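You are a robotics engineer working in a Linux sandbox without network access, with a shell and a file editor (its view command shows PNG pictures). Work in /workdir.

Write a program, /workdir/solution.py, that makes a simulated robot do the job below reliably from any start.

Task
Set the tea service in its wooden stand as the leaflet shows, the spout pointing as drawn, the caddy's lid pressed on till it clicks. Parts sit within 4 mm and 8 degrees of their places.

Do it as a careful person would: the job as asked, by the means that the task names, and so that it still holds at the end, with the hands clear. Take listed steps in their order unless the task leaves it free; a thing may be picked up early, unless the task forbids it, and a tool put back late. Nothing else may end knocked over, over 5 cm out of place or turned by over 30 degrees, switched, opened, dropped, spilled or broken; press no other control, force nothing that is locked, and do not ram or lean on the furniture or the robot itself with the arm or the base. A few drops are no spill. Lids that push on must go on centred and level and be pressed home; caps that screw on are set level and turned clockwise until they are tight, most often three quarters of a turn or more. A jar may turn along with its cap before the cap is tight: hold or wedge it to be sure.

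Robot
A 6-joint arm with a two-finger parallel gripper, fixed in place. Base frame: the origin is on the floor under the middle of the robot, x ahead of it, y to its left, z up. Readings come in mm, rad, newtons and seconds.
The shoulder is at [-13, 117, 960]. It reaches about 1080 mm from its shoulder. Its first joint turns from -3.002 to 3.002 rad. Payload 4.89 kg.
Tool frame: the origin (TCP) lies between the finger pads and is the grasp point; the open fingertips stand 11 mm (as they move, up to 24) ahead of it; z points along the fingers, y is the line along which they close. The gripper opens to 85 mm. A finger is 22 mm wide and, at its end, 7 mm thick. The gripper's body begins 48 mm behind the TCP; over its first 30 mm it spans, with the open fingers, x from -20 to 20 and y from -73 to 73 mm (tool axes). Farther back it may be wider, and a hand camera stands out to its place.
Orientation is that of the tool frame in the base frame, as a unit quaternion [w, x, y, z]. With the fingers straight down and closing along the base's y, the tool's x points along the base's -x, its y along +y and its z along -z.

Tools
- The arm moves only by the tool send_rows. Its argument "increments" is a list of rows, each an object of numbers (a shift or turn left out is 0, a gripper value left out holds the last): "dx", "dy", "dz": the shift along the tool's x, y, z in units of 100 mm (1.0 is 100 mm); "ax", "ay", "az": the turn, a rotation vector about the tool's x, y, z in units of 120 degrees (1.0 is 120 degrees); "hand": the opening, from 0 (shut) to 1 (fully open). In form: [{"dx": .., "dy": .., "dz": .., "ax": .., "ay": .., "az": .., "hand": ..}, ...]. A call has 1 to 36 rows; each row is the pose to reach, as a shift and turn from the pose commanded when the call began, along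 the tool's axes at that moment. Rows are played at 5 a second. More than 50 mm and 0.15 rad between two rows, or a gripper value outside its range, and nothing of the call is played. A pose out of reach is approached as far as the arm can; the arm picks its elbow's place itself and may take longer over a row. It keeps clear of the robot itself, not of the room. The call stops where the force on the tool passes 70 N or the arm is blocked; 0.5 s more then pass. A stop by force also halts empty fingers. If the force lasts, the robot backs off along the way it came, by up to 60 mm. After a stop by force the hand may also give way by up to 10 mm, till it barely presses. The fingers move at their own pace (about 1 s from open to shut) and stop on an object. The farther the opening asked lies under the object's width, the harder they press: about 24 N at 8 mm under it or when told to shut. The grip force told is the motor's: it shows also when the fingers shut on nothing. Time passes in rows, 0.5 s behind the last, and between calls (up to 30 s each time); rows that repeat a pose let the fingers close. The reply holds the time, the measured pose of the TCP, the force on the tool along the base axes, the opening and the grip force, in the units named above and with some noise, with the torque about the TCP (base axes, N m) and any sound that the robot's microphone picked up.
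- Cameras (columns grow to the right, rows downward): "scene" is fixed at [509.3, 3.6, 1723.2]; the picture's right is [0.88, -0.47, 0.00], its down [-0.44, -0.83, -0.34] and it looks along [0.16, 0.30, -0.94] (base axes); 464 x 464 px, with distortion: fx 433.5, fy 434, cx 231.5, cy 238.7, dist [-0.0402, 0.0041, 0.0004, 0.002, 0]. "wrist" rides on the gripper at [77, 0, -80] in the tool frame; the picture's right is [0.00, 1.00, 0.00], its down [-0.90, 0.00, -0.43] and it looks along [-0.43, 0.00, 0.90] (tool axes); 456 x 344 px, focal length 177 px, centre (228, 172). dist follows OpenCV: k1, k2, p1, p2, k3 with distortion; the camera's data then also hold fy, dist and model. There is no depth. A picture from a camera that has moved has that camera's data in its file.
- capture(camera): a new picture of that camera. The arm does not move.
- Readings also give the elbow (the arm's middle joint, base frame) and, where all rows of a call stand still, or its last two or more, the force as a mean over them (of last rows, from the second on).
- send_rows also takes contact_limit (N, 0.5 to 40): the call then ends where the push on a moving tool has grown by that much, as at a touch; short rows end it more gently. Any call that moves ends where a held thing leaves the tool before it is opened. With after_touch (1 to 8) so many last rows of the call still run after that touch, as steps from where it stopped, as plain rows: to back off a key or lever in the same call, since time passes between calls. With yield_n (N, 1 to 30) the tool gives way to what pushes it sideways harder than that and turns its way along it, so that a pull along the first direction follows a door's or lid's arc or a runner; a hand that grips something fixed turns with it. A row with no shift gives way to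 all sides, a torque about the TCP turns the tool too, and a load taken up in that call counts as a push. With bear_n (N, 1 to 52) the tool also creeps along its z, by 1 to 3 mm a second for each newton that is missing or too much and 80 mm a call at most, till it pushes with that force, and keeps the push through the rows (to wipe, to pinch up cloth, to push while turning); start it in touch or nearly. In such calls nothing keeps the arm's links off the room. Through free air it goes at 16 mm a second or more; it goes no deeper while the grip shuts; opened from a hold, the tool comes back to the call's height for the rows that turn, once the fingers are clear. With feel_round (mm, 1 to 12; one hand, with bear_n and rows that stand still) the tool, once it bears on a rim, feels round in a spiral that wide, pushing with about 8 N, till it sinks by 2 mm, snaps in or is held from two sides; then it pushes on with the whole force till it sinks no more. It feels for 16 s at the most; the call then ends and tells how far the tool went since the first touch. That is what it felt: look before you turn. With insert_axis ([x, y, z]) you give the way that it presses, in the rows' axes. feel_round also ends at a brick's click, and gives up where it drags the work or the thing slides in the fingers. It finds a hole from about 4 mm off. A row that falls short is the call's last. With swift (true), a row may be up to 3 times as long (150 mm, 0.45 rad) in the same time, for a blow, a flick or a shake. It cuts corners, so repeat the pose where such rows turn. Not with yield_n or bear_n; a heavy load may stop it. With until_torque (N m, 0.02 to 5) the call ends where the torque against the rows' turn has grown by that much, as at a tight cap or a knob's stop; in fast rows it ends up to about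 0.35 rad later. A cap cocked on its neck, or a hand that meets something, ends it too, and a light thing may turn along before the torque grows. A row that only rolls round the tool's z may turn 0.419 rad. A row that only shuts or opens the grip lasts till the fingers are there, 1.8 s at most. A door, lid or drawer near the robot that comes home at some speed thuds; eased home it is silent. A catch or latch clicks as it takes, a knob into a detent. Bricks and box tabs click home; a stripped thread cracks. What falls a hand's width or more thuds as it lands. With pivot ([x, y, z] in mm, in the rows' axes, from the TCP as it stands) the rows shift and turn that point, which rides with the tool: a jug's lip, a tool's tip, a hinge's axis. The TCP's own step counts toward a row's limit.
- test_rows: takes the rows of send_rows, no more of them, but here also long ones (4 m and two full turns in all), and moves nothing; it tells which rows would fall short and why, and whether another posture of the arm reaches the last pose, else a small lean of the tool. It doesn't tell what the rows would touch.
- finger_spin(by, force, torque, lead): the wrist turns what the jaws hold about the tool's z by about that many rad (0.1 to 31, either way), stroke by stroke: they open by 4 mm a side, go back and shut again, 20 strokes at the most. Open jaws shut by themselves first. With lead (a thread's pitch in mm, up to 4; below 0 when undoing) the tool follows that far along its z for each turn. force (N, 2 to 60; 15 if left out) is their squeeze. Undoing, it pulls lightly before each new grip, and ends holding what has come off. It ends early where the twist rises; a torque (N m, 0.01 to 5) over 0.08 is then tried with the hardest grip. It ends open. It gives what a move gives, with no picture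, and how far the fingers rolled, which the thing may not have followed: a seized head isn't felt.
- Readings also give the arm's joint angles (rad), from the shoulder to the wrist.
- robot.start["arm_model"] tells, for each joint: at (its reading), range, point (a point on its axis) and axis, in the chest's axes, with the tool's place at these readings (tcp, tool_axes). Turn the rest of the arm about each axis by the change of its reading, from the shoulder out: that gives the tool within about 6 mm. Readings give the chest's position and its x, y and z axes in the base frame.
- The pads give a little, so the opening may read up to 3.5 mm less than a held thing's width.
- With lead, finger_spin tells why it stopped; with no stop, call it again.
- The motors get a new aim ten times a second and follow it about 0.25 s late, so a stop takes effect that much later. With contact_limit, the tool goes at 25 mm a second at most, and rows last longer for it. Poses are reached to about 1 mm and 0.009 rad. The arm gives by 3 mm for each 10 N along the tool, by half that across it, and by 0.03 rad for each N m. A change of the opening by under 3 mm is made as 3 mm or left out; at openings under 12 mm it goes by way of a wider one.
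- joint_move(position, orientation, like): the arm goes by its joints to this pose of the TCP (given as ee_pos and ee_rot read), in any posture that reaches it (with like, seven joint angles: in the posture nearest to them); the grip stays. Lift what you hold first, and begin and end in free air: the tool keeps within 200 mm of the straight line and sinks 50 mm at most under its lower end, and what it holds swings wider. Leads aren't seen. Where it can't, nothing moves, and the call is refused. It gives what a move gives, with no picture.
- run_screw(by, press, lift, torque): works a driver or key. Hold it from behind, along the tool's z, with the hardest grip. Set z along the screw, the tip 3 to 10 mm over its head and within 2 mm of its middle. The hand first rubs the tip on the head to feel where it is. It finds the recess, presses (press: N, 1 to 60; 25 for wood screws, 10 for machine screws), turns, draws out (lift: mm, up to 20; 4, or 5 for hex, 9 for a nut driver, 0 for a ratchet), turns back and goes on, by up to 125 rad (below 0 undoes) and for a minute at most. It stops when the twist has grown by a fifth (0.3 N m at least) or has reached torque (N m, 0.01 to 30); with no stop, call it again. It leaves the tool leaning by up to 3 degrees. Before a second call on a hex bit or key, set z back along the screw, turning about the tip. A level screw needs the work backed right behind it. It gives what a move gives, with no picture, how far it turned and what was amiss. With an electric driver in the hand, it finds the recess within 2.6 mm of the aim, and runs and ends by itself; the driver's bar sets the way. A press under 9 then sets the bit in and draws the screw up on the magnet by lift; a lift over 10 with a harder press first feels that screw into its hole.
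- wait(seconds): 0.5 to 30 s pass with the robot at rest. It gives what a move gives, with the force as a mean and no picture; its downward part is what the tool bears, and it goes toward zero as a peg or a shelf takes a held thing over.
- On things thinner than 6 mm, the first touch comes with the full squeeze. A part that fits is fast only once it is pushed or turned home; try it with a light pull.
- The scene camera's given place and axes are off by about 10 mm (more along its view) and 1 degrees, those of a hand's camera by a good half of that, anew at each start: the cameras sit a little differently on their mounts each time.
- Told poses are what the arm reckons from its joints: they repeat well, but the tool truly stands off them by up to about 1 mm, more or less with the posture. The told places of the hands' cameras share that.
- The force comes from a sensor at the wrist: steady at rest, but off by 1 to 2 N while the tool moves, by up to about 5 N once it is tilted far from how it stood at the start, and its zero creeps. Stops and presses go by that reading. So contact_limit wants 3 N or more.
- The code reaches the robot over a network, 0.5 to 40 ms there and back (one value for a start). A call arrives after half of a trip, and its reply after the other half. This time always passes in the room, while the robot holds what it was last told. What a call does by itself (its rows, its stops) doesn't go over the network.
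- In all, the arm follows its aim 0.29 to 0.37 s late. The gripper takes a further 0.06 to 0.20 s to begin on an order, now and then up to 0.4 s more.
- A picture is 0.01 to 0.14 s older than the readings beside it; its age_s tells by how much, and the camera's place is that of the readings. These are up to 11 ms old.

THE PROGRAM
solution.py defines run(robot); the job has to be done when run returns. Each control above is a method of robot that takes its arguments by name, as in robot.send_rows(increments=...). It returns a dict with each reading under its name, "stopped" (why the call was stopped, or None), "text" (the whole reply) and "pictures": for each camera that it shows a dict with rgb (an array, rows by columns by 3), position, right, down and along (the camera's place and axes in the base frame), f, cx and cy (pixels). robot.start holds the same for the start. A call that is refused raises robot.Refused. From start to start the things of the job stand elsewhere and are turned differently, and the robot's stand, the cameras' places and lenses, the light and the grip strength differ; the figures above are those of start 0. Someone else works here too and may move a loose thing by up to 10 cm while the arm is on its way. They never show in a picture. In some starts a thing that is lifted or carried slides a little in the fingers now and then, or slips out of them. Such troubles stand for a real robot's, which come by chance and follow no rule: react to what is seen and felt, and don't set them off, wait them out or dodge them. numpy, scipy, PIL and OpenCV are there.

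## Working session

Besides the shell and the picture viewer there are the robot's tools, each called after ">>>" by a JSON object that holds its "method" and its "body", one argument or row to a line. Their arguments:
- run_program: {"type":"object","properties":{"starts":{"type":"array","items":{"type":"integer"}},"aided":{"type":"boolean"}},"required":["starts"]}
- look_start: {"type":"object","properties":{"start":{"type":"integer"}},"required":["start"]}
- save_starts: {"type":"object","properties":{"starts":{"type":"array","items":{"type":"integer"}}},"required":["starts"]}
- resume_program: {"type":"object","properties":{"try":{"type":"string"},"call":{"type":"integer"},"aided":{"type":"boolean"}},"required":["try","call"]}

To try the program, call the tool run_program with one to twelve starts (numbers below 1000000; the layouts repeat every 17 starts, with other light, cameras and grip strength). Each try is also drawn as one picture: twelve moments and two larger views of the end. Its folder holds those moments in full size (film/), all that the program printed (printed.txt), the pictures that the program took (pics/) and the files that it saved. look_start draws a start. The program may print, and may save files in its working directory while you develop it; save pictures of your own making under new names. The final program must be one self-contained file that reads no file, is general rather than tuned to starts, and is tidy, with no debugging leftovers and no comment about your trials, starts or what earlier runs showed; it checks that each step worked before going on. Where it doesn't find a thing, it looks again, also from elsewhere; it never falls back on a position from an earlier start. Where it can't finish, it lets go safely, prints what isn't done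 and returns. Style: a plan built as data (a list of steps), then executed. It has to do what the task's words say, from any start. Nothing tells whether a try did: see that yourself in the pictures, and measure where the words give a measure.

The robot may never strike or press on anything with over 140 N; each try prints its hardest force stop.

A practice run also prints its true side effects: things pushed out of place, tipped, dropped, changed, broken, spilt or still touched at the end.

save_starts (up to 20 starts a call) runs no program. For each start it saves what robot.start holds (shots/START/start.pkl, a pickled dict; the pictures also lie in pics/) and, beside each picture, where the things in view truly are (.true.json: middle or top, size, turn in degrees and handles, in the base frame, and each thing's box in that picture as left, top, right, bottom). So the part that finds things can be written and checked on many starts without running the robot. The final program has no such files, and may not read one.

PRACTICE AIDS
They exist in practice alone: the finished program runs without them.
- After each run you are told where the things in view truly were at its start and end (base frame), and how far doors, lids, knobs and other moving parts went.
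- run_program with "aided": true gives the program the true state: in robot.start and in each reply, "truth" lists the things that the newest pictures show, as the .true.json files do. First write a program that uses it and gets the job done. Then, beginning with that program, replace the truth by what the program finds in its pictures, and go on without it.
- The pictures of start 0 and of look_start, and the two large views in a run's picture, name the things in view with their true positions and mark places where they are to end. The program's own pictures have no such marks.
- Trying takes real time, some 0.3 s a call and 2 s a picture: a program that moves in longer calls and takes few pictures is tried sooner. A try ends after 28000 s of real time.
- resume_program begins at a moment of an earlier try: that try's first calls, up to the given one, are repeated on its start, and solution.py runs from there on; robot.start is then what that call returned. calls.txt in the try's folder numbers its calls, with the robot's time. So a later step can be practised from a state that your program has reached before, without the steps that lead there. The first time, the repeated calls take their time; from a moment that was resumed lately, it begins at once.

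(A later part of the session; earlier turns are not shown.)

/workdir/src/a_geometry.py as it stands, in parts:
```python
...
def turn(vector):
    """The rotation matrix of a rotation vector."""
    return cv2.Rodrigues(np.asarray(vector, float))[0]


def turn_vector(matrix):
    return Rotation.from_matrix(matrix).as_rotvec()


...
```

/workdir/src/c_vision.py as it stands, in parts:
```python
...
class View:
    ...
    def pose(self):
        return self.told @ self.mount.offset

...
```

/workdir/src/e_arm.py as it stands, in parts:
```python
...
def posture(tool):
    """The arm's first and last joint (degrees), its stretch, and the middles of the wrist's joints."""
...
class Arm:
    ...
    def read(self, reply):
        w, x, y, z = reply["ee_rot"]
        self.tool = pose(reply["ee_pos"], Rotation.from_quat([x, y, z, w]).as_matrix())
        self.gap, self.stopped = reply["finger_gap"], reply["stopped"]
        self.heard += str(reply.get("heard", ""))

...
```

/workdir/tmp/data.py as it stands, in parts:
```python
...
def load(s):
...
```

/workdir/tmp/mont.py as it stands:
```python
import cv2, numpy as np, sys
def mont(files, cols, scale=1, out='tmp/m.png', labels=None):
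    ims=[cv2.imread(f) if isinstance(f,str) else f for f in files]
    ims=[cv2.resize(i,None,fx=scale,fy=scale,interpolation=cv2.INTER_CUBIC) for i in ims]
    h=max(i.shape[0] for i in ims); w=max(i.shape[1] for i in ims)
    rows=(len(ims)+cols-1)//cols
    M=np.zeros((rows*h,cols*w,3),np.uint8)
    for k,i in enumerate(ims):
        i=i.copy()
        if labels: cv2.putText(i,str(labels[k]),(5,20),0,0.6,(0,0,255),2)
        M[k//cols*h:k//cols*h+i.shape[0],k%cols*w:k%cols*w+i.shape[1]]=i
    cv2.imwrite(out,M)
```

```bash
cd /workdir; cat src/h_job.py src/z_dev.py; cat tmp/build.py tmp/ed.py tmp/chk.py tmp/lg.py tmp/calls.py tmp/replay.py
```

```text
# ------------------------------------------------------------------ the job

# A step: the part, what it goes on, its foot's place there, how deep it goes in, and what else counts.
Step = namedtuple("Step", "part base seat depth keyed clicks", defaults=(False, False))


def in_pocket(part, **options):
    return Step(part, "stand", (*POCKETS[part][:2], -STAND.depth), STAND.depth, **options)


def on_rim(part, base, depth, **options):
    return Step(part, base, (0, 0, SHAPES[base].height - depth), depth, **options)


PLAN = [
    in_pocket("teapot", keyed=True),
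    on_rim("teapot lid", "teapot", 7.3),
    in_pocket("pitcher"),
    on_rim("strainer", "pitcher", 20),
    in_pocket("caddy"),
    on_rim("caddy lid", "caddy", 6, clicks=True),
    in_pocket("cup 1"),
    in_pocket("cup 2"),
    in_pocket("cup 3"),
    in_pocket("cup 4"),
]
STEPS = {step.part: step for step in PLAN}


class Job(Scene):
    """Carries out the steps and checks them."""

    def __init__(self, robot):
        super().__init__(robot)
        self.clicked = False

    def ready(self, step):
        return step.base == "stand" or self.in_place(STEPS[step.base])

    def seat(self, step):
        if not self.ready(step):
            raise Trouble(f"the {step.base} is not in its place")
        return self.parts.get(step.base, self.stand).pose @ pose(step.seat)

    def in_place(self, step):
        if step.part not in self.parts or not self.ready(step):
            return False
        error = inverse(self.seat(step)) @ self.parts[step.part].pose
        turned = abs(bearing(error[:3, 0])) if step.keyed else 0
        return max(np.hypot(*error[:2, 3]), abs(error[2, 3])) < 3.5 and tilt_of(error) < 6 and turned < 4

    def done(self, step):
        return self.in_place(step) and (self.clicked or not step.clicks)

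    def set_downs(self, name, extra, lying=False):
        """Poses on free spots of the tray, where a part can wait for another grip."""
        shape = SHAPES[PARTS[name]]
        attitudes = [(0, np.eye(3))] + [(extra, tipped(tilt, 0)) for tilt in (87, -87) if lying]
        return [target for spot in free_spots(self.tray, self.known(name)[1:], 3) for more, axes in attitudes
                for target in all_round(resting(shape, spot, axes, spot[2]), extra + more)]

    def releases(self, step, overturned=False):
        """The part's seat, or else places on the way there."""
        seat = levelled(self.seat(step))
        targets = [(0.0, seat)] + all_round(seat, 4.0)[1:] if step.keyed else all_round(seat)
        return Releases(PARTS[step.part], targets + self.set_downs(step.part, 6.0, overturned), self.obstacles(step.part))

    def pick(self, step):
        """Grips a part so that it can be left at its seat, or on the way there."""
        name, kind, arm = step.part, PARTS[step.part], self.arm
        part, grip = self.parts[name], GRIPS[kind]
        tool = part.pose @ choose_grasp(kind, part, self.releases(step, tilt_of(part.pose) > 110))
        arm.opening = min(grip.width + PLAY, FULL_OPENING)
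        self.travel(backed(tool, 55))
        if not judge(part, [self.look()], self.known(name)).sure:
            raise Trouble("it has moved")
        if arm.feel(tool, 5, 6):
            raise Trouble("the fingers met something")
        arm.set_gap(0)
        if abs(arm.gap - grip.width) > 6:
            raise Trouble("the grip missed")
        place = inverse(arm.tool) @ self.parts.pop(name).pose
        self.held = name, inverse(shifted(place, (0, -carry(place, UP * grip.level)[1], 0)))

    def check_hold(self, view):
        """Measures the held part in the hand; tells whether it has slid."""
        name, grasp = self.held
        before = Body(SHAPES[PARTS[name]], inverse(grasp))
        around = [Body(shape, inverse(view.tool) @ place) for shape, place in self.known()]
        sighting = search_hold(before, carry(before.pose, UP * GRIPS[PARTS[name]].level), view.from_hand(), around)
        slid = sighting.sure and moved(sighting.body, before) > 3.5
        if slid:
            self.held = name, inverse(sighting.body.pose)
        return slid

    def hover(self, step):
        """Brings the held part over its target, with the hold and the stand checked; gives the tool's goal."""
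        for _ in range(4):
            name, grasp = self.held
            tool = self.releases(step).best(grasp, self.arm.tool)[1]
            if tool is None:
                tool = self.releases(step, overturned=True).best(grasp, self.arm.tool)[1]
            if tool is None:
                raise Trouble("there is no room to leave it")
            self.travel(shifted(tool, UP * (step.depth + 14)))
            view, stand = self.look(), self.stand
            slid = self.check_hold(view)
            if self.on_stand(self.carried()[0]) and not self.refit_stand([view]):
                raise Trouble("the stand has moved")
            if not slid and self.stand is stand:
                break
        return tool

    def put(self, step):
        """Lowers the held part till it rests, feeling for the opening if it meets the rim."""
        arm = self.arm
        for again in (False, True, True):
            tool = self.hover(step)
            arm.go([shifted(tool, UP * (step.depth + 5))])
            arm.feel(shifted(tool, -UP * 12), 1.2, 4)
            if again and self.holding() and arm.tool[2, 3] - tool[2, 3] > step.depth / 2:
                arm.bear_down(10, feel_round=5)
                arm.back_off(3)
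            if not self.holding() or arm.tool[2, 3] - tool[2, 3] < step.depth / 2:
                break
        self.let_go()

    def holding(self):
        return self.held is not None and self.arm.gap > GRIPS[PARTS[self.held[0]]].width - 7

    def let_go(self):
        """Opens the hand where it is and draws it clear."""
        arm, name = self.arm, self.held[0]
        if self.holding():
            self.parts[name] = self.carried()[0]
            arm.set_gap(arm.gap + PLAY)
        self.held = None
        arm.back_off(45)
        arm.opening = FULL_OPENING

    def press(self, step):
        """Presses on the middle of a lid with the shut fingers, harder and harder till it clicks."""
        arm, lid = self.arm, self.parts[step.part]
        top = levelled(lid.pose) @ pose(UP * lid.shape.height)
        touch = pose(axes=DOWN) @ pose(-UP * fingertip(0))
        tools = [place @ pose(axes=tipped(lean, 0)) @ touch for lean in (0, -12, -24) for _, place in all_round(top)]
        tool = min(tools, key=lambda t: pose_strain(t) + crowding(t, 0, self.obstacles(step.part, step.base)))
        self.travel(shifted(tool, UP * 25))
        arm.set_gap(0)
        arm.go([shifted(tool, UP * 6)])
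        if arm.feel(shifted(tool, -UP * 6), 1.2, 4):
            for force in (10, 16, 22, 28, 34, 40, 46, 52, 52):
                if not self.hear_click():
                    arm.bear_down(force)
        self.hear_click()
        arm.back_off(50)
        arm.set_gap(FULL_OPENING)

    def hear_click(self):
        self.clicked = any(sound in self.arm.heard for sound in ("snap", "click"))
        return self.clicked

    def advance(self, step):
        """Takes a step one move further; tells whether a fresh look shows it done."""
        if not self.held:
            self.locate(step.part)
            if step.clicks and self.in_place(step) and not self.hear_click():
                self.press(step)
                self.locate(step.part)
            if self.done(step):
                return True
            self.pick(step)
            if step.clicks:
                self.arm.heard = ""
        self.put(step)
        return False

    def recover(self):
        """Draws the hand clear after a trouble and takes stock."""
        arm = self.arm
        if self.held and not self.holding():
            self.let_go()
        elif not self.held and arm.opening == 0:
            arm.set_gap(arm.gap + PLAY)
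        arm.go([raised(arm.aim, self.floor)], pace=15)
        if not self.held:
            arm.opening = FULL_OPENING
        self.review()

    def put_aside(self):
        """Leaves what is still held on a free spot."""
        name, grasp = self.held
        spots = Releases(PARTS[name], self.set_downs(name, 1.0, lying=True), self.obstacles())
        tool = spots.best(grasp, self.arm.tool)[1]
        if tool is not None:
            self.travel(shifted(tool, UP * 20))
        self.arm.feel(shifted(self.arm.aim, -UP * 200), 2, 4)
        self.let_go()

    def carry_out(self, step):
        """Works at a step till it is done, or till the same trouble has come up four times."""
        troubles = []
        for _ in range(12):
            try:
                if not self.ready(step) or self.advance(step):
                    break
            except Trouble as trouble:
                print(f"{step.part}: {trouble}")
                attempt(step.part, self.recover)
                troubles.append(str(trouble))
                if troubles.count(str(trouble)) == 4:
                    break
        if self.held:
            attempt(step.part, self.put_aside)


def attempt(subject, action, *arguments):
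    """Runs an action; reports a trouble and tells whether there was none."""
    try:
        action(*arguments)
    except Trouble as trouble:
        print(f"{subject}: {trouble}")
        return False
    return True


def run(robot):
    job = Job(robot)
    if not any(attempt("survey", job.calibrate) for _ in range(4)):
        print("Not done: the stand was not found, so nothing was set in it.")
        return
    for _ in range(3):
        for step in PLAN:
            if not job.done(step):
                job.carry_out(step)
        attempt("last look", job.review)
        if all(map(job.done, PLAN)):
            print("The tea service is set.")
            return
    print("Not done:", ", ".join(step.part for step in PLAN if not job.done(step)))
# ---- development only
import pickle as _pickle, time as _time, traceback as _tb
np.set_printoptions(precision=1, suppress=True, linewidth=200)
_NAMES = {'teapot': 'clay teapot', 'pitcher': 'tea pitcher', 'caddy': 'tea caddy', 'cup': 'small tea cup', 'teapot lid': 'teapot lid', 'strainer': 'tea strainer', 'caddy lid': 'caddy lid'}
_DROPS = 0.0
class _Rec:
    def __init__(s, r): s.r = r; s.start = r.start; s.Refused = r.Refused; s.log = []; s.truth = []; s.n = 0; s.t = 0; s.pics = 0; s.gap = 85; s.rng = np.random.default_rng(int(r.start['pictures']['wrist']['rgb'].sum()))
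    def __getattr__(s, k):
        def f(**kw):
            rows = kw.get('increments', [])
            if len(kw) == 1 and len(rows) > 3 and rows[0]['hand'] == 0 and s.gap > 10 and s.rng.random() < _DROPS:
                rows = rows[:s.rng.integers(2, len(rows))]; s.r.send_rows(increments=rows)
                s.r.send_rows(increments=[dict(hand=min(1, (s.gap + 14) / 85))] * 3)
                rep = dict(s.r.send_rows(increments=[dict(hand=0)] * 5)); rep['stopped'] = 'PRACTICE DROP'
            else: rep = getattr(s.r, k)(**kw)
            s.gap = rep.get('finger_gap', s.gap); s.n += 1; s.t = rep.get('t', s.t)
            if k == 'capture': s.truth = rep.get('truth', []); s.pics += 1
            s.log.append((k, kw, dict(rep)))
            opts = {a: b for a, b in kw.items() if a not in ('increments', 'insert_axis')}
            extra = {a: b for a, b in rep.items() if a not in _USUAL and not a.startswith('stopped')}
            usual = 'changed by as much' in str(rep['stopped']) and kw.get('contact_limit') == 4
            if k != 'capture' and (rep['stopped'] and not usual or extra):
                print('!     #%d' % s.n, opts, 'at', rep['ee_pos'], 'F', rep['contact_force'], 'gap', rep['finger_gap'], str(rep['stopped'])[:110], extra or '')
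            return rep
        return f
_USUAL = {'stopped', 'text', 't', 'ee_pos', 'ee_rot', 'contact_force', 'ft_torque', 'finger_gap', 'grip_force', 'joint angles', 'elbow', "joints allow a turn about the tool's z of", 'chest position', 'chest axes', 'truth', 'pictures', 'mean force'}
def _vs(job, name, body):
    T = [t for t in job.robot.truth if t['name'] == _NAMES[PARTS[name]]]
    if not T: return ''
    t = min(T, key=lambda t: np.linalg.norm(t['centre'] - middle_of(body)))
    return 'err %s truetilt %d' % (middle_of(body) - t['centre'], t['tilt'])
def _wrap(owner, name, after):
    f = getattr(owner, name) if isinstance(owner, type) else owner[name]
    def g(*a, **k):
        t0 = _time.process_time(); r = f(*a, **k); after(r, _time.process_time() - t0, *a, **k); return r
    setattr(owner, name, g) if isinstance(owner, type) else owner.__setitem__(name, g)
_G = globals(); _last = {}
_wrap(_G, 'search_part', lambda r, dt, *a, **k: k or _last.update(s=r))
def _measure(r, dt, job, name):
    s = _last['s']; b = job.parts.get(name, s.body); step = [p for p in PLAN if p.part == name][0]
    try: e = inverse(job.seat(step)) @ b.pose; e = 'SEAT %s yaw %.0f' % (e[:3, 3], bearing(e[:3, 0]) * step.keyed) if np.linalg.norm(e[:3, 3]) < 25 else ''
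    except Trouble: e = ''
    print('#%d t%.0f measure %s %s at %s tilt %.0f c%.2f e%.2f' % (job.robot.n, job.robot.t, name, name in job.parts, middle_of(b), tilt_of(s.body.pose), s.colour, s.edges), _vs(job, name, b), e)
_wrap(Scene, 'measure', _measure)
_wrap(Scene, 'search', lambda r, dt, job, *a: dt > .1 and print('! #%d search cpu %.0f missing' % (job.robot.n, dt), [n for n in PARTS if n not in job.parts], 'mount', job.mount.error[:3]))
def _grasp(g, dt, kind, part, rel):
    t = part.pose @ g; c, u = rel.best(g, t)
    print('   grasp pitch %.0f pick lean %.0f roll %.0f str %.0f crowd %.1f | put lean %.0f roll %.0f cost %.1f cpu %.1f' % (lean_of(g), lean_of(t), posture(t).roll, posture(t).stretch, crowding(t, rel.width, rel.bodies + [part]), lean_of(u), posture(u).roll, c, dt))
_wrap(_G, 'choose_grasp', _grasp)
_wrap(_G, 'search_hold', lambda r, dt, before, *a: _last.update(h=(r, before)))
def _check(r, dt, job, view):
    s, e = _last['h']; body = s.body
    print('%s#%d   in hand gap %.1f moved %s turn %s c%.2f e%.2f' % ('! SLID ' * bool(r) + '! UNSURE ' * (not s.sure), job.robot.n, job.arm.gap, middle_of(body) - middle_of(e), np.degrees(turn_vector(body.pose[:3, :3] @ e.pose[:3, :3].T)), s.colour, s.edges), _vs(job, job.held[0], job.carried()[0]))
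_wrap(Job, 'check_hold', _check)
_rs = Scene.refit_stand
def _refit(job, views):
    old = job.stand; S = []
    f = _G['support']; _G['support'] = lambda b, *a: S.append((b, f(b, *a))) or S[-1][1]
    r = _rs(job, views); _G['support'] = f
    print('%s   stand moved %.1f %s e%.2f' % ('! ' * (job.stand is not old or not r), moved(S[0][0], old), S[0][0].pose[:3, 3] - old.pose[:3, 3], S[0][1]))
    return r
Scene.refit_stand = _refit
_lg = Job.let_go
def _letgo(job):
    name = job.held[0]
    try: print('#%d   let go off seat' % job.robot.n, (inverse(job.seat(STEPS[name])) @ job.carried()[0].pose)[:3, 3], 'gap', job.arm.gap)
    except Trouble: pass
    _lg(job)
Job.let_go = _letgo
_wrap(Scene, 'review', lambda r, dt, job: print('#%d reviewed' % job.robot.n))
_run = run
def run(robot):
    r = _Rec(robot)
    try: _run(r)
    except Exception: _tb.print_exc(); print(_tb.format_exc()[-900:])
    print('calls', r.n, 'pics', r.pics, 'robot time', r.t, 'cpu %.0f' % _time.process_time())
    _pickle.dump(r.log[:500], open('log.pkl', 'wb'))
    print(' ' * 2500)
import glob,sys
fs=sorted(glob.glob('/workdir/src/[a-y]_*.py'))+(['/workdir/src/z_dev.py'] if 'dev' in sys.argv else [])
t='\n\n\n'.join(open(f).read().strip('\n') for f in fs)+'\n'
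if len(sys.argv)>2: t=t.replace('_DROPS = 0.0','_DROPS = '+sys.argv[2])
open('/workdir/solution.py','w').write(t)
def edit(p,*pairs):
    p='/workdir/src/'+p; s=open(p).read()
    for a,b in pairs:
        assert s.count(a)==1,(p,a,s.count(a)); s=s.replace(a,b)
    open(p,'w').write(s)
def part(p,a,b):
    s=open('/workdir/src/'+p).read(); i=s.index(a); return s[i:s.index(b,i)]
import sys,glob,pickle,numpy as np,re
P={'clay teapot':[(-66,33,27)],'teapot lid':[(-66,33,60)],'tea pitcher':[(36,36,31)],'tea strainer':[(36,36,57)],'tea caddy':[(103.1,36,31)],'caddy lid':[(103.1,36,64)],'small tea cup':[(x,-50,19) for x in(-102,-34,34,102)]}
def check(T):
    S=[t for t in T if 'stand' in t['name']][-1]; a=np.radians(S['yaw']); R=np.array([[np.cos(a),-np.sin(a),0],[np.sin(a),np.cos(a),0],[0,0,1]])
    bad=[];worst=0
    for n,ps in P.items():
        for p in ps:
            C=[t for t in T if t['name']==n]
            if not C: bad.append(n+' unseen'); continue
            t=min(C,key=lambda t:np.linalg.norm(R.T@(np.array(t['centre'])-S['centre'])-p))
            e=R.T@(np.array(t['centre'])-S['centre'])-p; worst=max(worst,np.linalg.norm(e))
            y=(t['yaw']-S['yaw']+180)%360-180 if n=='clay teapot' else 0
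            if np.linalg.norm(e)>3.2 or t.get('tilt',0)>3 or abs(y)>4 or n=='caddy lid' and e[2]>.5: bad.append('%s %s tilt %s yaw %d'%(n,e.round(1),t.get('tilt'),y))
    return 'OK' if not bad else 'BAD %s'%bad, round(worst,1)
if __name__=='__main__':
  for d in sorted(glob.glob('/workdir/runs/%s_*'%sys.argv[1]),key=lambda d:int(d.split('start')[-1])):
    txt=open(d+'/printed.txt').read(); res=''
    try:
        L=pickle.load(open(d+'/log.pkl','rb')); T=[t for k,kw,r in [l for l in L if l[0]=='capture'][-3:] for t in r.get('truth',[])]
        if T: res=check(T)
    except FileNotFoundError: pass
    print('==',d.split('/')[-1],res,*re.findall(r'calls \d+.*',txt),'snap@',*re.findall(r"#\d+ (\{.*?\}) .*'snap'",txt))
    for l in txt.splitlines():
        if l.strip() and (l.startswith('!') or not l.startswith(('#',' ','calls','The tea'))) and 'snap' not in l and not re.match(r'! #2\d search cpu \d+ missing \[\]',l): print('  ',l[:int(sys.argv[2]) if len(sys.argv)>2 else 190])
# compact story of a run: python tmp/lg.py <dir> [max lines] [from call]
import sys,re
L=[l.rstrip() for l in open(f'/workdir/runs/{sys.argv[1]}/printed.txt') if l.strip()]
mx=int(sys.argv[2]) if len(sys.argv)>2 else 60; lo=int(sys.argv[3]) if len(sys.argv)>3 else 0
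seen={}; out=[]; n=0; hot=0
for l in L:
    m=re.search(r'#(\d+)',l); n=int(m.group(1)) if m else n
    if n<lo or 'reviewed' in l or l.startswith('   stand moved') or 'was stopped on its way (PRACTICE' in l: continue
    note=l.startswith('!') and 'snap' not in l and 'missing []' not in l or not l.startswith(('#',' ','!')) or 'False' in l
    if note: hot=6
    if not hot or 'missing []' in l or 'let go' in l and 'gap 0.' in l: continue
    hot-=1
    k=re.sub(r'[-\d. ]+','',l)+str(re.findall(r'cup \d',l))
    seen[k]=seen.get(k,0)+1
    if seen[k]>3 and 'DROP' not in l and 'grasp' not in l and 'hand' not in l: continue
    l=re.sub(r' mount .*| F \[.*?\]|t\d+ measure|; the commanded.*?one| cpu [\d.]+','',l); out.append(re.sub(' +',' ',l)[:150])
print('\n'.join(out[:mx]))
import pickle,sys,numpy as np
L=pickle.load(open(f'/workdir/runs/{sys.argv[1]}/log.pkl','rb'))
for i in range(int(sys.argv[2]),int(sys.argv[3])+1):
    k,kw,r=L[i-1]
    if k=='capture': print(i,'capture',[(t['name'][:9],t['centre'],t['tilt']) for t in r.get('truth',[]) if len(sys.argv)>4 and sys.argv[4] in t['name']]); continue
    print(i,len(kw['increments']),{a:b for a,b in kw.items() if a!='increments'},r['ee_pos'],'F',r['contact_force'],'gap',r['finger_gap'],'grip',r['grip_force'],(r['stopped'] or '')[:50],[ (a,str(b)[:260]) for a,b in r.items() if a.startswith('out of')])
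# replays a dev log through the current code; stops at call n; gives the job
exec(open('/workdir/tmp/dev.py').read())
class Stop(Exception): pass
class Replay:
    class Refused(Exception): pass
    def __init__(s,d,n):
        s.log=pickle.load(open(f'/workdir/runs/{d}/log.pkl','rb'))[:n]; s.i=0; s.n=n
        s.start=dict(ee_pos=[361.1,347.3,1010.5],ee_rot=[0,0,1,0],finger_gap=85.3,stopped=None)
    def __getattr__(s,k):
        def f(**kw):
            if s.i>=s.n: raise Stop
            kk,_,rep=s.log[s.i]; s.i+=1
            assert kk==k,(s.i,kk,k)
            return rep
        return f
def views_of(d,mount,lo=0,hi=20):
    L=pickle.load(open(f'/workdir/runs/{d}/log.pkl','rb')); V={}
    for i,(k,kw,r) in enumerate(L,1):
        if k=='capture':
            if not lo<=i<=hi: continue
            v=View(r['pictures']['wrist'],mount,tool,gap); v.truth=r.get('truth',[]); V[i]=v
        else:
            w,x,y,z=r['ee_rot']; tool=pose(r['ee_pos'],Rotation.from_quat([x,y,z,w]).as_matrix()); gap=r['finger_gap']
    return V
def surveyed(d):
    """stand, tray, mount and parts from the first 20 calls (cached)"""
    import os
    f=f'/workdir/tmp/cache/{d}.pkl'
    job=Job(Replay(d,20))
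    if os.path.exists(f):
        e,c,st,tr,parts=pickle.load(open(f,'rb'))
        job.mount.error,job.mount.cast=e,c; job.stand=Body(STAND,st); job.tray=Body(TRAY,tr); job.parts={n:Body(SHAPES[PARTS[n]],p) for n,p in parts.items()}
        return job
    V=views_of(d,job.mount); vs=[V[i] for i in sorted(V) if i<=20]
    job.stand=fit(find_stand(vs[0],range(716,840,30))[1],vs[:1],widths=(3,2,1.4,1),stiffness=LEVEL)
    for k in (3,8): job.stand=fit(job.stand,vs[:k],(),(6,4,3,2,1.4,1,.7),LEVEL,mount=job.mount)
    for v in vs[:8]: v.free=v.unhidden()
    for v in vs[8:]: v.free=v.unhidden()
    job.mount.cast=colour_cast(job.stand,vs[:8]); job.tray=find_tray(job.stand,vs[:8])
    for kind in TELLING:
        names=[n for n in PARTS if PARTS[n]==kind]
        found=find_parts(kind,len(names),vs,job.known(),50)
        job.parts.update(zip(names,sorted(found,key=lambda b: middle_of(b)@job.stand.pose[:3,0])))
    os.makedirs('/workdir/tmp/cache',exist_ok=True)
    pickle.dump((job.mount.error,job.mount.cast,job.stand.pose,job.tray.pose,{n:b.pose for n,b in job.parts.items()}),open(f,'wb'))
    return job
if __name__=='__main__':
    for d in sys.argv[1:]:
        j=surveyed(d); print(d,[(n,round(tilt_of(b.pose))) for n,b in j.parts.items()],flush=True)
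```

```bash
cd /workdir; export OMP_NUM_THREADS=1 OPENBLAS_NUM_THREADS=1; python tmp/build.py; ls runs | tail -12; grep -n "out of reach" runs/012_*/printed.txt | cut -c1-200 | head -40; cat tmp/dev.py
```

```text
010_start8
010_start9
011_start108
011_start109
011_start111
011_start116
012_start120
012_start121
012_start122
012_start128
012_start133
012_start135
runs/012_start120/printed.txt:85:caddy lid: the arm was stopped on its way (out of reach)
runs/012_start120/printed.txt:196:caddy lid: the arm was stopped on its way (out of reach)
runs/012_start120/printed.txt:223:pitcher: the arm was stopped on its way (out of reach)
runs/012_start122/printed.txt:97:cup 1: the arm was stopped on its way (out of reach)
runs/012_start122/printed.txt:101:cup 1: the arm was stopped on its way (out of reach)
runs/012_start122/printed.txt:152:!     #1261 {} at [1005.7, 335.9, 1050.3] F [1.4, 1.0, -0.3] gap 84.8 None {'out of reach, approached as far as the arm can': 'row 5 (row 5: joint 3 at its end (1 is 
runs/012_start122/printed.txt:153:teapot: the arm was stopped on its way (out of reach)
runs/012_start122/printed.txt:200:cup 3: the arm was stopped on its way (out of reach)
runs/012_start122/printed.txt:258:cup 3: the arm was stopped on its way (out of reach)
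runs/012_start122/printed.txt:259:cup 3: the arm was stopped on its way (out of reach)
runs/012_start133/printed.txt:33:caddy: the arm was stopped on its way (out of reach)
runs/012_start133/printed.txt:105:cup 3: the arm was stopped on its way (out of reach)
runs/012_start135/printed.txt:27:pitcher: the arm was stopped on its way (out of reach)
runs/012_start135/printed.txt:28:pitcher: the arm was stopped on its way (out of reach)
runs/012_start135/printed.txt:29:pitcher: the arm was stopped on its way (out of reach)
runs/012_start135/printed.txt:30:pitcher: the arm was stopped on its way (out of reach)
runs/012_start135/printed.txt:31:pitcher: the arm was stopped on its way (out of reach)
runs/012_start135/printed.txt:32:pitcher: the arm was stopped on its way (out of reach)
runs/012_start135/printed.txt:33:pitcher: the arm was stopped on its way (out of reach)
import sys,pickle,glob,json,time
sys.path.insert(0,'/workdir/tmp')
from mont import mont
for f in sorted(glob.glob('/workdir/src/[a-y]_*.py')): exec(compile(open(f).read(),f,'exec'))
np.set_printoptions(precision=2,suppress=True,linewidth=170)
KIND={'clay teapot':'teapot','tea pitcher':'pitcher','tea caddy':'caddy','small tea cup':'cup','teapot lid':'teapot lid','tea strainer':'strainer','caddy lid':'caddy lid'}
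def draw(view,bodies,scale=4,box=None,gam=.7):
    im=(255*(view.rgb[...,::-1]/255)**gam).astype(np.uint8).copy()
    im=cv2.resize(im,None,fx=scale,fy=scale,interpolation=cv2.INTER_CUBIC)
    for sh,p in bodies:
        eye=carry(inverse(p),view.pose[:3,3]); px=np.linalg.norm(eye-sh.middle)/view.focal
        e=visible_edges(sh,eye,px)
        for u in view.project(carry(p,e.points)):
            if np.abs(u).max()<2000: cv2.circle(im,tuple(np.round(((u+.5)*scale-.5)).astype(int)),1,(255,255,0),-1)
    if box is not None:
        c=view.project(carry(bodies[0][1],bodies[0][0].middle)[None])[0]
        im=cv2.getRectSubPix(im,(int(box*scale),int(box*scale)),tuple(map(float,(c+.5)*scale)))
    return im
```

>>> {"method": "run_program", "body": {
  "starts": [140]
}}

```text
start 140: the program ran to its end; ended at 489 s after 232 calls; force stops 0; side effects: none; picture: runs/013_start140/film.png
truly, at the start (base frame, mm): wooden tea stand middle [662.0, 338.0, 760.0], turned -92.0 degrees; clay teapot middle [753.0, 643.0, 769.0], turned -33.0 degrees; tea pitcher middle [571.0, 88.0, 775.0], turned -51.0 degrees; tea caddy middle [688.0, 89.0, 775.0], turned 149.0 degrees; small tea cup middle [566.0, 546.0, 763.0], turned -97.0 degrees; small tea cup middle [494.0, 566.0, 763.0], turned 177.0 degrees; small tea cup middle [487.0, 498.0, 763.0], turned -5.0 degrees; small tea cup middle [479.0, 134.0, 763.0], turned -124.0 degrees; teapot lid middle [492.0, 303.0, 758.0], turned 27.0 degrees; tea strainer middle [509.0, 392.0, 758.0], turned -92.0 degrees; caddy lid middle [496.0, 211.0, 753.0], turned -125.0 degrees; tea things board middle [607.0, 340.0, 739.0], turned -92.0 degrees
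truly, at the end (base frame, mm): wooden tea stand middle [662.0, 338.0, 760.0], turned -92.0 degrees; clay teapot middle [698.0, 403.0, 787.0], turned -91.0 degrees; tea pitcher middle [697.0, 302.0, 791.0], turned -39.0 degrees; tea caddy middle [695.0, 235.0, 791.0], turned -167.0 degrees; small tea cup middle [613.0, 374.0, 779.0], turned -127.0 degrees; small tea cup middle [616.0, 442.0, 779.0], turned 159.0 degrees; small tea cup middle [611.0, 307.0, 779.0], turned -9.0 degrees; teapot lid middle [697.0, 404.0, 820.0], turned 30.0 degrees; tea strainer middle [697.0, 303.0, 817.0], turned -92.0 degrees; caddy lid middle [695.0, 235.0, 824.0], turned -123.0 degrees; tea things board middle [607.0, 340.0, 739.0], turned -92.0 degrees; tea service leaflet middle [928.0, 254.0, 868.0], turned -80.0 degrees
The tea service is set.
```

```bash
cd /workdir; export OMP_NUM_THREADS=1 OPENBLAS_NUM_THREADS=1; sed -n 20,40p runs/012_start135/printed.txt | cut -c1-260; sed -n 28,34p runs/012_start133/printed.txt | cut -c1-260;  sed -n 82,86p runs/012_start120/printed.txt | cut -c1-260; sed -n 152p runs/012_start122/printed.txt
```

```text
   stand moved 0.1 [-0.1  0.   0. ] e0.81
#82   let go off seat [-0.7  0.1 -0.3] gap 15.1
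#88 t207 measure teapot lid True at [838.5 397.4 819.8] tilt 2 c0.31 e0.74 err [-0.5  0.4 -0.2] truetilt 0 SEAT [-1.1  0.2 -1.4] yaw 0
#92 t215 measure pitcher True at [827.6  73.1 774.6] tilt 1 c0.89 e0.76 err [-0.4  0.1 -0.4] truetilt 0 
   grasp pitch 0 pick lean 0 roll -24 str 665 crowd 1.6 | put lean 0 roll -19 cost 0.0 cpu 0.9
!     #98 {} at [837.3, 286.4, 854.2] F [-6.2, 5.3, 11.0] gap 53.6 PRACTICE DROP 
pitcher: the arm was stopped on its way (PRACTICE DROP)
pitcher: the arm was stopped on its way (out of reach)
pitcher: the arm was stopped on its way (out of reach)
pitcher: the arm was stopped on its way (out of reach)
pitcher: the arm was stopped on its way (out of reach)
pitcher: the arm was stopped on its way (out of reach)
pitcher: the arm was stopped on its way (out of reach)
pitcher: the arm was stopped on its way (out of reach)
! SLID #107   in hand gap 53.6 moved [ 5.9  0.  13.7] turn [ 0.2 12.7 -1.3] c0.67 e0.58 err [-8.4 -1.8  7.3] truetilt 9
   stand moved 0.3 [-0.1  0.2  0. ] e0.82
#109   in hand gap 53.6 moved [-0.7  0.   1. ] turn [ 0.2 -2.8 -2. ] c0.64 e0.61 err [-9.7  0.5  5. ] truetilt 8
   stand moved 0.1 [-0.1 -0.   0. ] e0.82
!     #112 {} at [836.7, 292.8, 861.1] F [0.2, 0.8, 2.5] gap 0.0 PRACTICE DROP 
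pitcher: the arm was stopped on its way (PRACTICE DROP)
#112   let go off seat [-0.3  0.2 30.4] gap 0.0
strainer: the arm was stopped on its way (PRACTICE DROP)
#100   let go off seat [-1.   0.3 35.3] gap 0.0
   stand moved 0.2 [ 0.1 -0.1 -0. ] e0.81
#112 t258 measure pitcher True at [740.9 295.2 784.7] tilt 3 c0.63 e0.60 err [-1.1  0.2 -6.3] truetilt 0 SEAT [-1.1  0.4 -6. ] yaw 0
#112 reviewed
caddy: the arm was stopped on its way (out of reach)
   stand moved 0.2 [ 0.1 -0.2 -0. ] e0.81
#334 reviewed
! #342 search cpu 4 missing [] mount [-2.7 -0.6 -9.9]
#346 t703 measure caddy lid False at [870.7 131.9 752.5] tilt 175 c-0.13 e0.00 err [ 79.7 -27.1 -32.5] truetilt 180 
caddy lid: the arm was stopped on its way (out of reach)
   stand moved 0.3 [ 0.2 -0.2  0. ] e0.80
!     #1261 {} at [1005.7, 335.9, 1050.3] F [1.4, 1.0, -0.3] gap 84.8 None {'out of reach, approached as far as the arm can': 'row 5 (row 5: joint 3 at its end (1 is at the shoulder); short by 17.0 mm and 0.0 rad)'}
```

```bash
cd /workdir; export OMP_NUM_THREADS=1 OPENBLAS_NUM_THREADS=1; python tmp/calls.py 012_start135 96 108; echo; python tmp/calls.py 012_start133 110 118; echo;  python tmp/calls.py 012_start120 344 350; cat > tmp/q1.py <<'E'
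import pickle,sys,numpy as np
L=pickle.load(open(f'/workdir/runs/{sys.argv[1]}/log.pkl','rb'))
for i in map(int,sys.argv[2:]):
    k,kw,r=L[i-1]; print(i,k,kw.get('increments',[0])[-1]); print(r['text'][:900])
E
python tmp/q1.py 012_start135 101 102
```

```text
96 1 {} [826.6, 72.6, 801.2] F [0.3, 0.4, 0.6] gap 53.6 grip 34.5  []
97 1 {} [826.6, 72.6, 801.2] F [0.2, 0.2, 0.4] gap 53.6 grip 34.5  []
98 17 {} [837.3, 286.4, 854.2] F [-6.2, 5.3, 11.0] gap 53.6 grip 34.4 PRACTICE DROP []
99 1 {} [837.9, 284.0, 859.3] F [0.2, 0.6, -0.6] gap 53.6 grip 34.6  []
100 5 {} [839.8, 293.9, 850.9] F [-3.6, 1.3, 5.9] gap 53.6 grip 34.5  []
101 1 {} [840.1, 292.8, 861.2] F [0.0, 0.7, -0.6] gap 53.6 grip 34.5  []
102 5 {} [839.2, 294.6, 850.2] F [-3.6, 0.8, 5.0] gap 53.6 grip 34.7  []
103 2 {} [839.3, 293.7, 862.2] F [0.3, 0.8, -1.4] gap 53.6 grip 34.7  []
104 5 {} [840.0, 294.4, 850.6] F [-3.7, 0.6, 5.9] gap 53.6 grip 35.1  []
105 1 {} [840.1, 293.2, 860.9] F [0.2, 0.2, -1.5] gap 53.6 grip 34.8  []
106 5 {} [839.1, 294.6, 848.6] F [-2.9, 2.3, 1.5] gap 53.6 grip 34.9  []
107 capture []
108 8 {} [837.2, 293.2, 861.4] F [-0.6, 0.2, -0.5] gap 53.6 grip 34.6  []

110 capture []
111 17 {} [736.3, 297.1, 902.0] F [0.1, -0.2, 0.8] gap 85.2 grip 0.0  []
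112 capture []
113 10 {} [608.6, 120.1, 950.1] F [-0.1, -0.1, 0.7] gap 85.2 grip 0.0  []
114 capture []
115 14 {} [616.5, 501.2, 948.3] F [0.0, -0.2, 0.3] gap 85.2 grip 0.1  []
116 capture []
117 9 {} [671.2, 310.7, 950.0] F [0.1, -0.6, 0.6] gap 85.2 grip 0.0  []
118 capture []

344 capture []
345 17 {} [870.3, 135.1, 873.4] F [-0.5, 1.0, -0.4] gap 85.2 grip 0.0  []
346 capture []
347 13 {} [707.3, 75.3, 949.6] F [-0.2, 0.9, -0.8] gap 85.2 grip 0.2  []
348 capture []
349 14 {} [713.9, 455.7, 950.7] F [-0.3, 0.8, -0.9] gap 85.2 grip 0.0  []
350 capture []
101 send_rows {'dx': 0.0, 'dy': 0.0, 'dz': -0.14336450172691229, 'ax': 0.0, 'ay': 0.0, 'az': -1.2541310898408455e-16, 'hand': 0.0}
t: 236.1
ee_pos: [840.1, 292.8, 861.2]
ee_rot: [0.0, -0.259, 0.966, -0.002]
contact_force: [0.0, 0.7, -0.6]
ft_torque: [-0.09, 0.03, 0.02]
finger_gap: 53.6
grip_force: 34.5
joint angles: [0.199, 0.948, 0.0, 0.894, 1.84, 1.574, -0.325]
elbow: [397.2, 75.0, 1208.1]
joints allow a turn about the tool's z of: [3.316, -2.618]
chest position: [0.1, -0.1, 960.1]
chest axes: [[1.0, 0.0, 0.0], [0.0, 1.0, 0.0], [0.0, 0.0, 1.0]]
102 send_rows {'dx': 0.0002046108658873891, 'dy': 0.00719797000597481, 'dz': 0.14261325343176737, 'ax': -0.0015156616671518192, 'ay': -0.0023760483925574804, 'az': 6.701648306765493e-05, 'hand': 0.0}
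t: 237.8
ee_pos: [839.2, 294.6, 850.2]
ee_rot: [0.003, -0.26, 0.966, 0.0]
contact_force: [-3.6, 0.8, 5.0]
ft_torque: [0.02, 0.12, 0.02]
finger_gap: 53.6
grip_force: 34.7
joint angles: [0.201, 0.951, 0.0, 0.916, 1.874, 1.571, -0.325]
elbow: [398.0, 76.0, 1207.0]
joints allow a turn about the tool's z of: [3.316, -2.618]
chest position: [-0.1, -0.1, 960.1]
chest axes: [[1.0, 0.0, 0.0002], [0.0, 1.0, 0.0], [-0.0002, 0.0, 1.0]]
```

```bash
cd /workdir; export OMP_NUM_THREADS=1 OPENBLAS_NUM_THREADS=1; cat > tmp/q2.py <<'E'
exec(open('/workdir/tmp/dev.py').read())
for d in sys.argv[1:]:
    L=pickle.load(open(f'/workdir/runs/{d}/log.pkl','rb')); tool=None
    for i,(k,kw,r) in enumerate(L,1):
        if k=='capture': continue
        w,x,y,z=r['ee_rot']; new=pose(r['ee_pos'],Rotation.from_quat([x,y,z,w]).as_matrix())
        if tool is not None and not r['stopped'] and len(kw)==1:
            row=kw['increments'][-1]
            goal=tool@pose([100*row.get(a,0) for a in('dx','dy','dz')])
            e=np.linalg.norm(goal[:3,3]-new[:3,3])
            if e>3.0: print(d,i,len(kw['increments']),'err',(new[:3,3]-goal[:3,3]),'at',new[:3,3],'F',r['contact_force'],'gap',r['finger_gap'],'stretch %.0f roll %.0f'%(posture(new).stretch,posture(new).roll),[k for k in r if k.startswith('out')])
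        tool=new
E
python tmp/q2.py 012_start120 012_start122 012_start133 | head -50; sed -n 28,38p runs/012_start133/printed.txt | cut -c1-200; sed -n 94,101p runs/012_start122/printed.txt | cut -c1-200
```

```text
012_start120 424 13 err [1.76 0.03 2.45] at [706.6  75.4 949.2] F [-0.5, 1.4, -0.2] gap 85.2 stretch 537 roll -13 []
012_start120 452 23 err [-1.73 -0.6  -2.43] at [795.5 -93.1 977.1] F [-0.4, 1.5, -1.0] gap 85.2 stretch 634 roll -11 []
012_start122 86 23 err [-3.07 -0.33  0.48] at [743.7 -93.6 978.8] F [-0.3, 0.5, 0.6] gap 84.8 stretch 588 roll -11 []
012_start122 288 23 err [ 2.91  1.2  -0.46] at [762.5 -60.  978.3] F [0.3, 0.7, 0.1] gap 85.3 stretch 612 roll 33 []
012_start122 342 23 err [2.59 0.49 4.43] at [ 751.7 -130.1  978.1] F [1.1, 0.3, 0.2] gap 85.3 stretch 613 roll -56 []
012_start122 389 23 err [ 2.81  0.67 -1.16] at [744.5 -93.6 978. ] F [0.9, 1.2, -0.1] gap 85.3 stretch 586 roll -12 []
012_start122 467 23 err [ 1.7   0.37 -3.57] at [ 750.9 -129.9  978.6] F [0.3, 0.6, 0.2] gap 85.3 stretch 612 roll -56 []
012_start133 141 23 err [4.39 1.25 1.88] at [698.1 -45.9 979.7] F [-0.6, 0.3, 1.0] gap 85.2 stretch 540 roll -13 []
012_start133 244 5 err [-0.11  0.01 -8.1 ] at [740.6 227.2 898.8] F [-0.4, 0.4, -0.5] gap 0.0 stretch 632 roll -7 []
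012_start133 479 27 err [ 2.92 -0.22  1.17] at [587.4 386.7 873.9] F [0.6, 0.7, -0.3] gap 84.8 stretch 531 roll -60 []
strainer: the arm was stopped on its way (PRACTICE DROP)
#100   let go off seat [-1.   0.3 35.3] gap 0.0
   stand moved 0.2 [ 0.1 -0.1 -0. ] e0.81
#112 t258 measure pitcher True at [740.9 295.2 784.7] tilt 3 c0.63 e0.60 err [-1.1  0.2 -6.3] truetilt 0 SEAT [-1.1  0.4 -6. ] yaw 0
#112 reviewed
caddy: the arm was stopped on its way (out of reach)
   stand moved 0.2 [ 0.1 -0.2 -0. ] e0.81
#152 t329 measure pitcher True at [740.9 295.5 784.2] tilt 3 c0.63 e0.59 err [-1.1  0.5 -6.8] truetilt 0 SEAT [-1.4  0.3 -6.5] yaw 0
#152 reviewed
! #184 search cpu 16 missing ['strainer'] mount [-0.3 -2.2 -3.2]
#188 t400 measure caddy True at [732.8  74.3 774.3] tilt 1 c0.51 e0.75 err [-0.2  0.3 -0.7] truetilt 0 
#735   in hand gap 44.8 moved [ 0.5 -0.  -1. ] turn [-0.  -0.2 -0. ] c0.88 e0.72 err [-0.5  0.1 -0.6] truetilt 0
   stand moved 0.6 [ 0.4 -0.4  0. ] e0.66
#737   let go off seat [ 0.5 -0.5 -0. ] gap 44.8
cup 1: the arm was stopped on its way (out of reach)
   stand moved 0.4 [ 0.3 -0.1 -0. ] e0.71
#779 t2347 measure teapot lid True at [786.7 345.3 809.8] tilt 177 c0.80 e0.63 err [ -0.3  -0.7 -10.2] truetilt 0 
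#779 reviewed
cup 1: the arm was stopped on its way (out of reach)
```

```bash
cd /workdir; export OMP_NUM_THREADS=1 OPENBLAS_NUM_THREADS=1; cat > tmp/q3.py <<'E'
exec(open('/workdir/tmp/dev.py').read())
for d in sys.argv[1:]:
    L=pickle.load(open(f'/workdir/runs/{d}/log.pkl','rb')); aim=None; out=[]
    for i,(k,kw,r) in enumerate(L,1):
        if k=='capture': continue
        w,x,y,z=r['ee_rot']; new=pose(r['ee_pos'],Rotation.from_quat([x,y,z,w]).as_matrix())
        if aim is None or r['stopped'] or 'bear_n' in kw: aim=new; out.append('R'); continue
        row=kw['increments'][-1]
        st=pose([100*row.get(a,0) for a in('dx','dy','dz')],turn(np.radians(120)*np.array([row.get(a,0) for a in('ax','ay','az')])))
        aim=aim@st; e=np.linalg.norm(aim[:3,3]-new[:3,3])
        out.append('%d:%.0f/%.1f/%.0f'%(i,np.linalg.norm(st[:3,3]),e,1000*np.linalg.norm(turn_vector(aim[:3,:3]@new[:3,:3].T))))
        if e>3: aim=new; out[-1]+='!!'
    print(' '.join(out[:130]))
E
python tmp/q3.py 012_start133
```

```text
R 3:172/0.8/5 5:390/0.7/3 7:274/0.9/7 9:78/1.0/4 11:83/0.7/2 13:94/1.4/7 15:72/0.4/6 17:271/0.4/5 19:380/0.8/2 21:216/0.7/5 23:13/0.9/6 25:63/2.2/6 27:55/1.2/7 28:0/1.4/5 29:0/1.4/5 30:254/0.7/2 32:9/0.6/2 R 34:0/0.0/0 35:45/0.2/0 36:63/0.4/7 38:9/0.3/5 40:285/1.2/6 42:10/1.3/5 44:42/0.5/9 46:55/1.0/9 47:0/1.0/7 48:0/1.0/7 49:304/0.2/5 51:9/0.2/5 R 53:0/0.1/0 54:45/0.6/0 55:38/0.8/4 57:9/0.2/7 59:371/2.1/7 61:9/1.8/4 63:30/1.8/5 65:55/1.7/3 66:0/1.7/3 67:0/1.7/3 68:316/0.5/3 R 71:45/0.8/2 72:0/0.5/0 73:203/0.8/6 75:162/0.6/4 77:164/0.5/2 79:357/1.1/3 81:380/0.6/6 83:198/0.3/5 85:118/0.9/6 87:192/0.3/2 89:9/0.6/3 91:194/0.5/2 93:9/0.6/6 95:30/0.8/5 97:55/0.3/5 98:0/0.4/5 99:0/0.4/5 R 101:45/1.1/0 102:0/1.1/2 103:191/2.2/6 105:162/0.9/7 107:164/0.5/4 109:223/1.0/8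 111:9/1.1/5 113:223/1.8/11 115:380/1.1/6 117:198/1.0/10 119:118/1.1/6 121:332/2.7/10 123:230/2.7/9 125:296/1.2/4 127:229/1.7/6 129:292/0.7/7 131:227/0.7/7 133:298/1.3/7 135:227/1.5/2 137:190/1.7/10 139:179/1.9/3 141:733/3.5/9!! 142:0/0.2/0 143:219/0.6/6 145:162/0.6/5 147:164/1.4/5 149:223/0.6/5 151:9/0.3/4 153:225/0.8/4 155:380/1.4/4 157:198/0.5/7 159:118/0.5/7 161:332/0.6/6 163:230/1.2/6 165:296/1.2/4 167:229/0.4/7 169:292/0.3/3 171:227/0.6/5 173:298/0.9/3 175:227/1.5/5 177:190/1.3/5 179:179/1.8/3 181:733/0.9/2 183:200/1.2/3 185:275/1.1/9 187:9/0.8/4 189:31/0.7/5 191:55/0.7/6 192:0/0.6/5 193:0/0.6/5 R 195:45/0.7/0 196:0/0.7/0 197:151/0.4/3 199:162/0.2/4 201:164/0.6/5 203:223/0.7/5 205:9/0.4/5 207:200/0.7/4 209:378/0.7/4 211:198/0.6/5 213:121/0.8/2 215:219/0.5/3 217:9/0.5/2 219:184/0.9/4 221:10/0.4/5 223:46/0.5/2 225:55/0.7/2
```

```bash
cd /workdir; export OMP_NUM_THREADS=1 OPENBLAS_NUM_THREADS=1; sed -i 's/out\[:130\]/out[-75:]/' tmp/q3.py; python tmp/q3.py 011_start108 011_start109; python - <<'E'
import pickle
L=pickle.load(open('/workdir/runs/011_start108/log.pkl','rb'))
for k,kw,r in L:
    if 'bear_n' in kw: print(r['text'][:1200]); break
for k,kw,r in L:
    if r.get('stopped'): print(r['stopped']); break
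L=pickle.load(open('/workdir/runs/011_start111/log.pkl','rb'))
for k,kw,r in L:
    if r.get('stopped') and 'as much' not in r['stopped']: print(r['text']); break
E
```

```text
123:0/1.0/4 124:0/1.0/4 125:205/0.5/10 127:9/0.4/8 R 129:0/0.0/0 130:45/0.6/0 131:45/0.9/6 133:9/1.1/8 135:53/1.0/5 136:0/1.0/5 137:19/0.7/5 R R R R 142:50/11.3/4!! 143:0/0.0/0 144:41/0.8/5 146:9/1.2/7 148:412/1.1/6 150:9/1.1/9 152:35/1.4/6 154:55/1.1/6 155:0/1.2/6 156:0/1.2/6 157:195/0.5/8 159:9/0.5/8 R 161:0/0.0/0 162:45/0.3/0 163:41/0.5/5 165:9/0.6/4 167:120/1.2/6 169:9/1.0/8 171:33/1.3/8 173:55/1.2/8 174:0/1.0/8 175:0/1.0/8 176:192/0.5/8 178:9/0.6/8 R 180:0/0.1/0 181:45/0.6/0 182:43/0.6/4 184:9/0.6/3 186:158/0.9/4 188:9/0.6/4 190:34/0.9/3 192:55/0.5/2 193:0/0.6/2 194:0/0.5/2 195:208/0.5/4 197:9/0.3/4 R 199:0/0.1/0 200:45/0.7/0 201:42/1.0/4 203:9/0.9/6 205:265/1.1/4 207:9/0.9/5 209:33/1.5/4 211:55/1.0/4 212:0/1.0/5 213:0/1.0/5 214:213/0.9/6 216:9/0.5/6 R 218:0/0.0/0 219:45/0.3/0 220:42/0.8/6 222:9/0.7/9 224:94/0.3/3 226:162/1.2/7 228:164/1.8/6
148:0/1.0/5 149:0/1.0/5 150:211/0.7/7 152:9/0.9/7 R 154:0/0.1/0 155:45/0.4/0 156:46/0.5/8 158:9/0.4/8 160:52/0.5/8 161:0/0.4/8 162:19/0.4/8 R R R R 167:50/11.0/0!! 168:0/0.1/0 169:40/0.6/4 171:9/0.8/9 173:446/2.0/10 175:9/2.0/3 177:39/2.1/4 179:55/2.0/4 180:0/2.0/4 181:0/2.0/4 182:246/0.8/9 184:9/0.7/9 R 186:0/0.1/0 187:45/0.4/2 188:42/0.1/4 190:9/0.2/3 192:145/1.1/4 194:9/0.9/8 196:32/1.0/9 198:55/1.2/9 199:0/1.2/9 200:0/1.2/9 201:214/0.2/4 203:9/0.3/4 R 205:0/0.1/0 206:45/0.6/0 207:42/0.3/3 209:9/0.2/3 211:194/0.7/3 213:9/1.0/5 215:34/1.2/4 217:55/0.7/4 218:0/0.7/4 219:0/0.7/4 220:251/0.2/8 222:9/0.4/8 R 224:0/0.1/7 225:45/0.6/6 226:42/0.4/4 228:9/0.6/4 230:231/0.5/3 232:9/0.9/9 234:37/0.9/8 236:55/0.7/8 237:0/0.4/8 238:0/0.4/8 239:189/0.8/8 241:9/1.0/8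 R 243:0/0.0/0 244:45/0.4/0 245:42/0.6/4 247:9/0.4/7 249:94/0.8/4 251:162/1.3/2 253:164/2.1/6
t: 283.9
ee_pos: [800.7, 224.2, 856.8]
ee_rot: [0.002, -0.103, 0.995, -0.001]
contact_force: [0.4, -0.7, 10.3]
mean force: [0.0, -0.52, 8.55]
ft_torque: [0.0, 0.07, 0.03]
finger_gap: 0.0
grip_force: 29.0
joint angles: [0.12, 0.794, 0.0, 1.194, 1.993, 1.573, -0.086]
elbow: [359.8, 43.0, 1258.1]
joints allow a turn about the tool's z of: [3.142, -2.967]
chest position: [-0.2, 0.0, 959.9]
chest axes: [[1.0, 0.0, 0.0002], [0.0, 1.0, 0.0001], [-0.0002, -0.0001, 1.0]]
stopped in row 21: the force on the tool changed by as much as was asked; the commanded pose now lies on the row's line, as far along as the tool gotTraceback (most recent call last):
  File "<stdin>", line 7, in <module>
FileNotFoundError: [Errno 2] No such file or directory: '/workdir/runs/011_start111/log.pkl'
```

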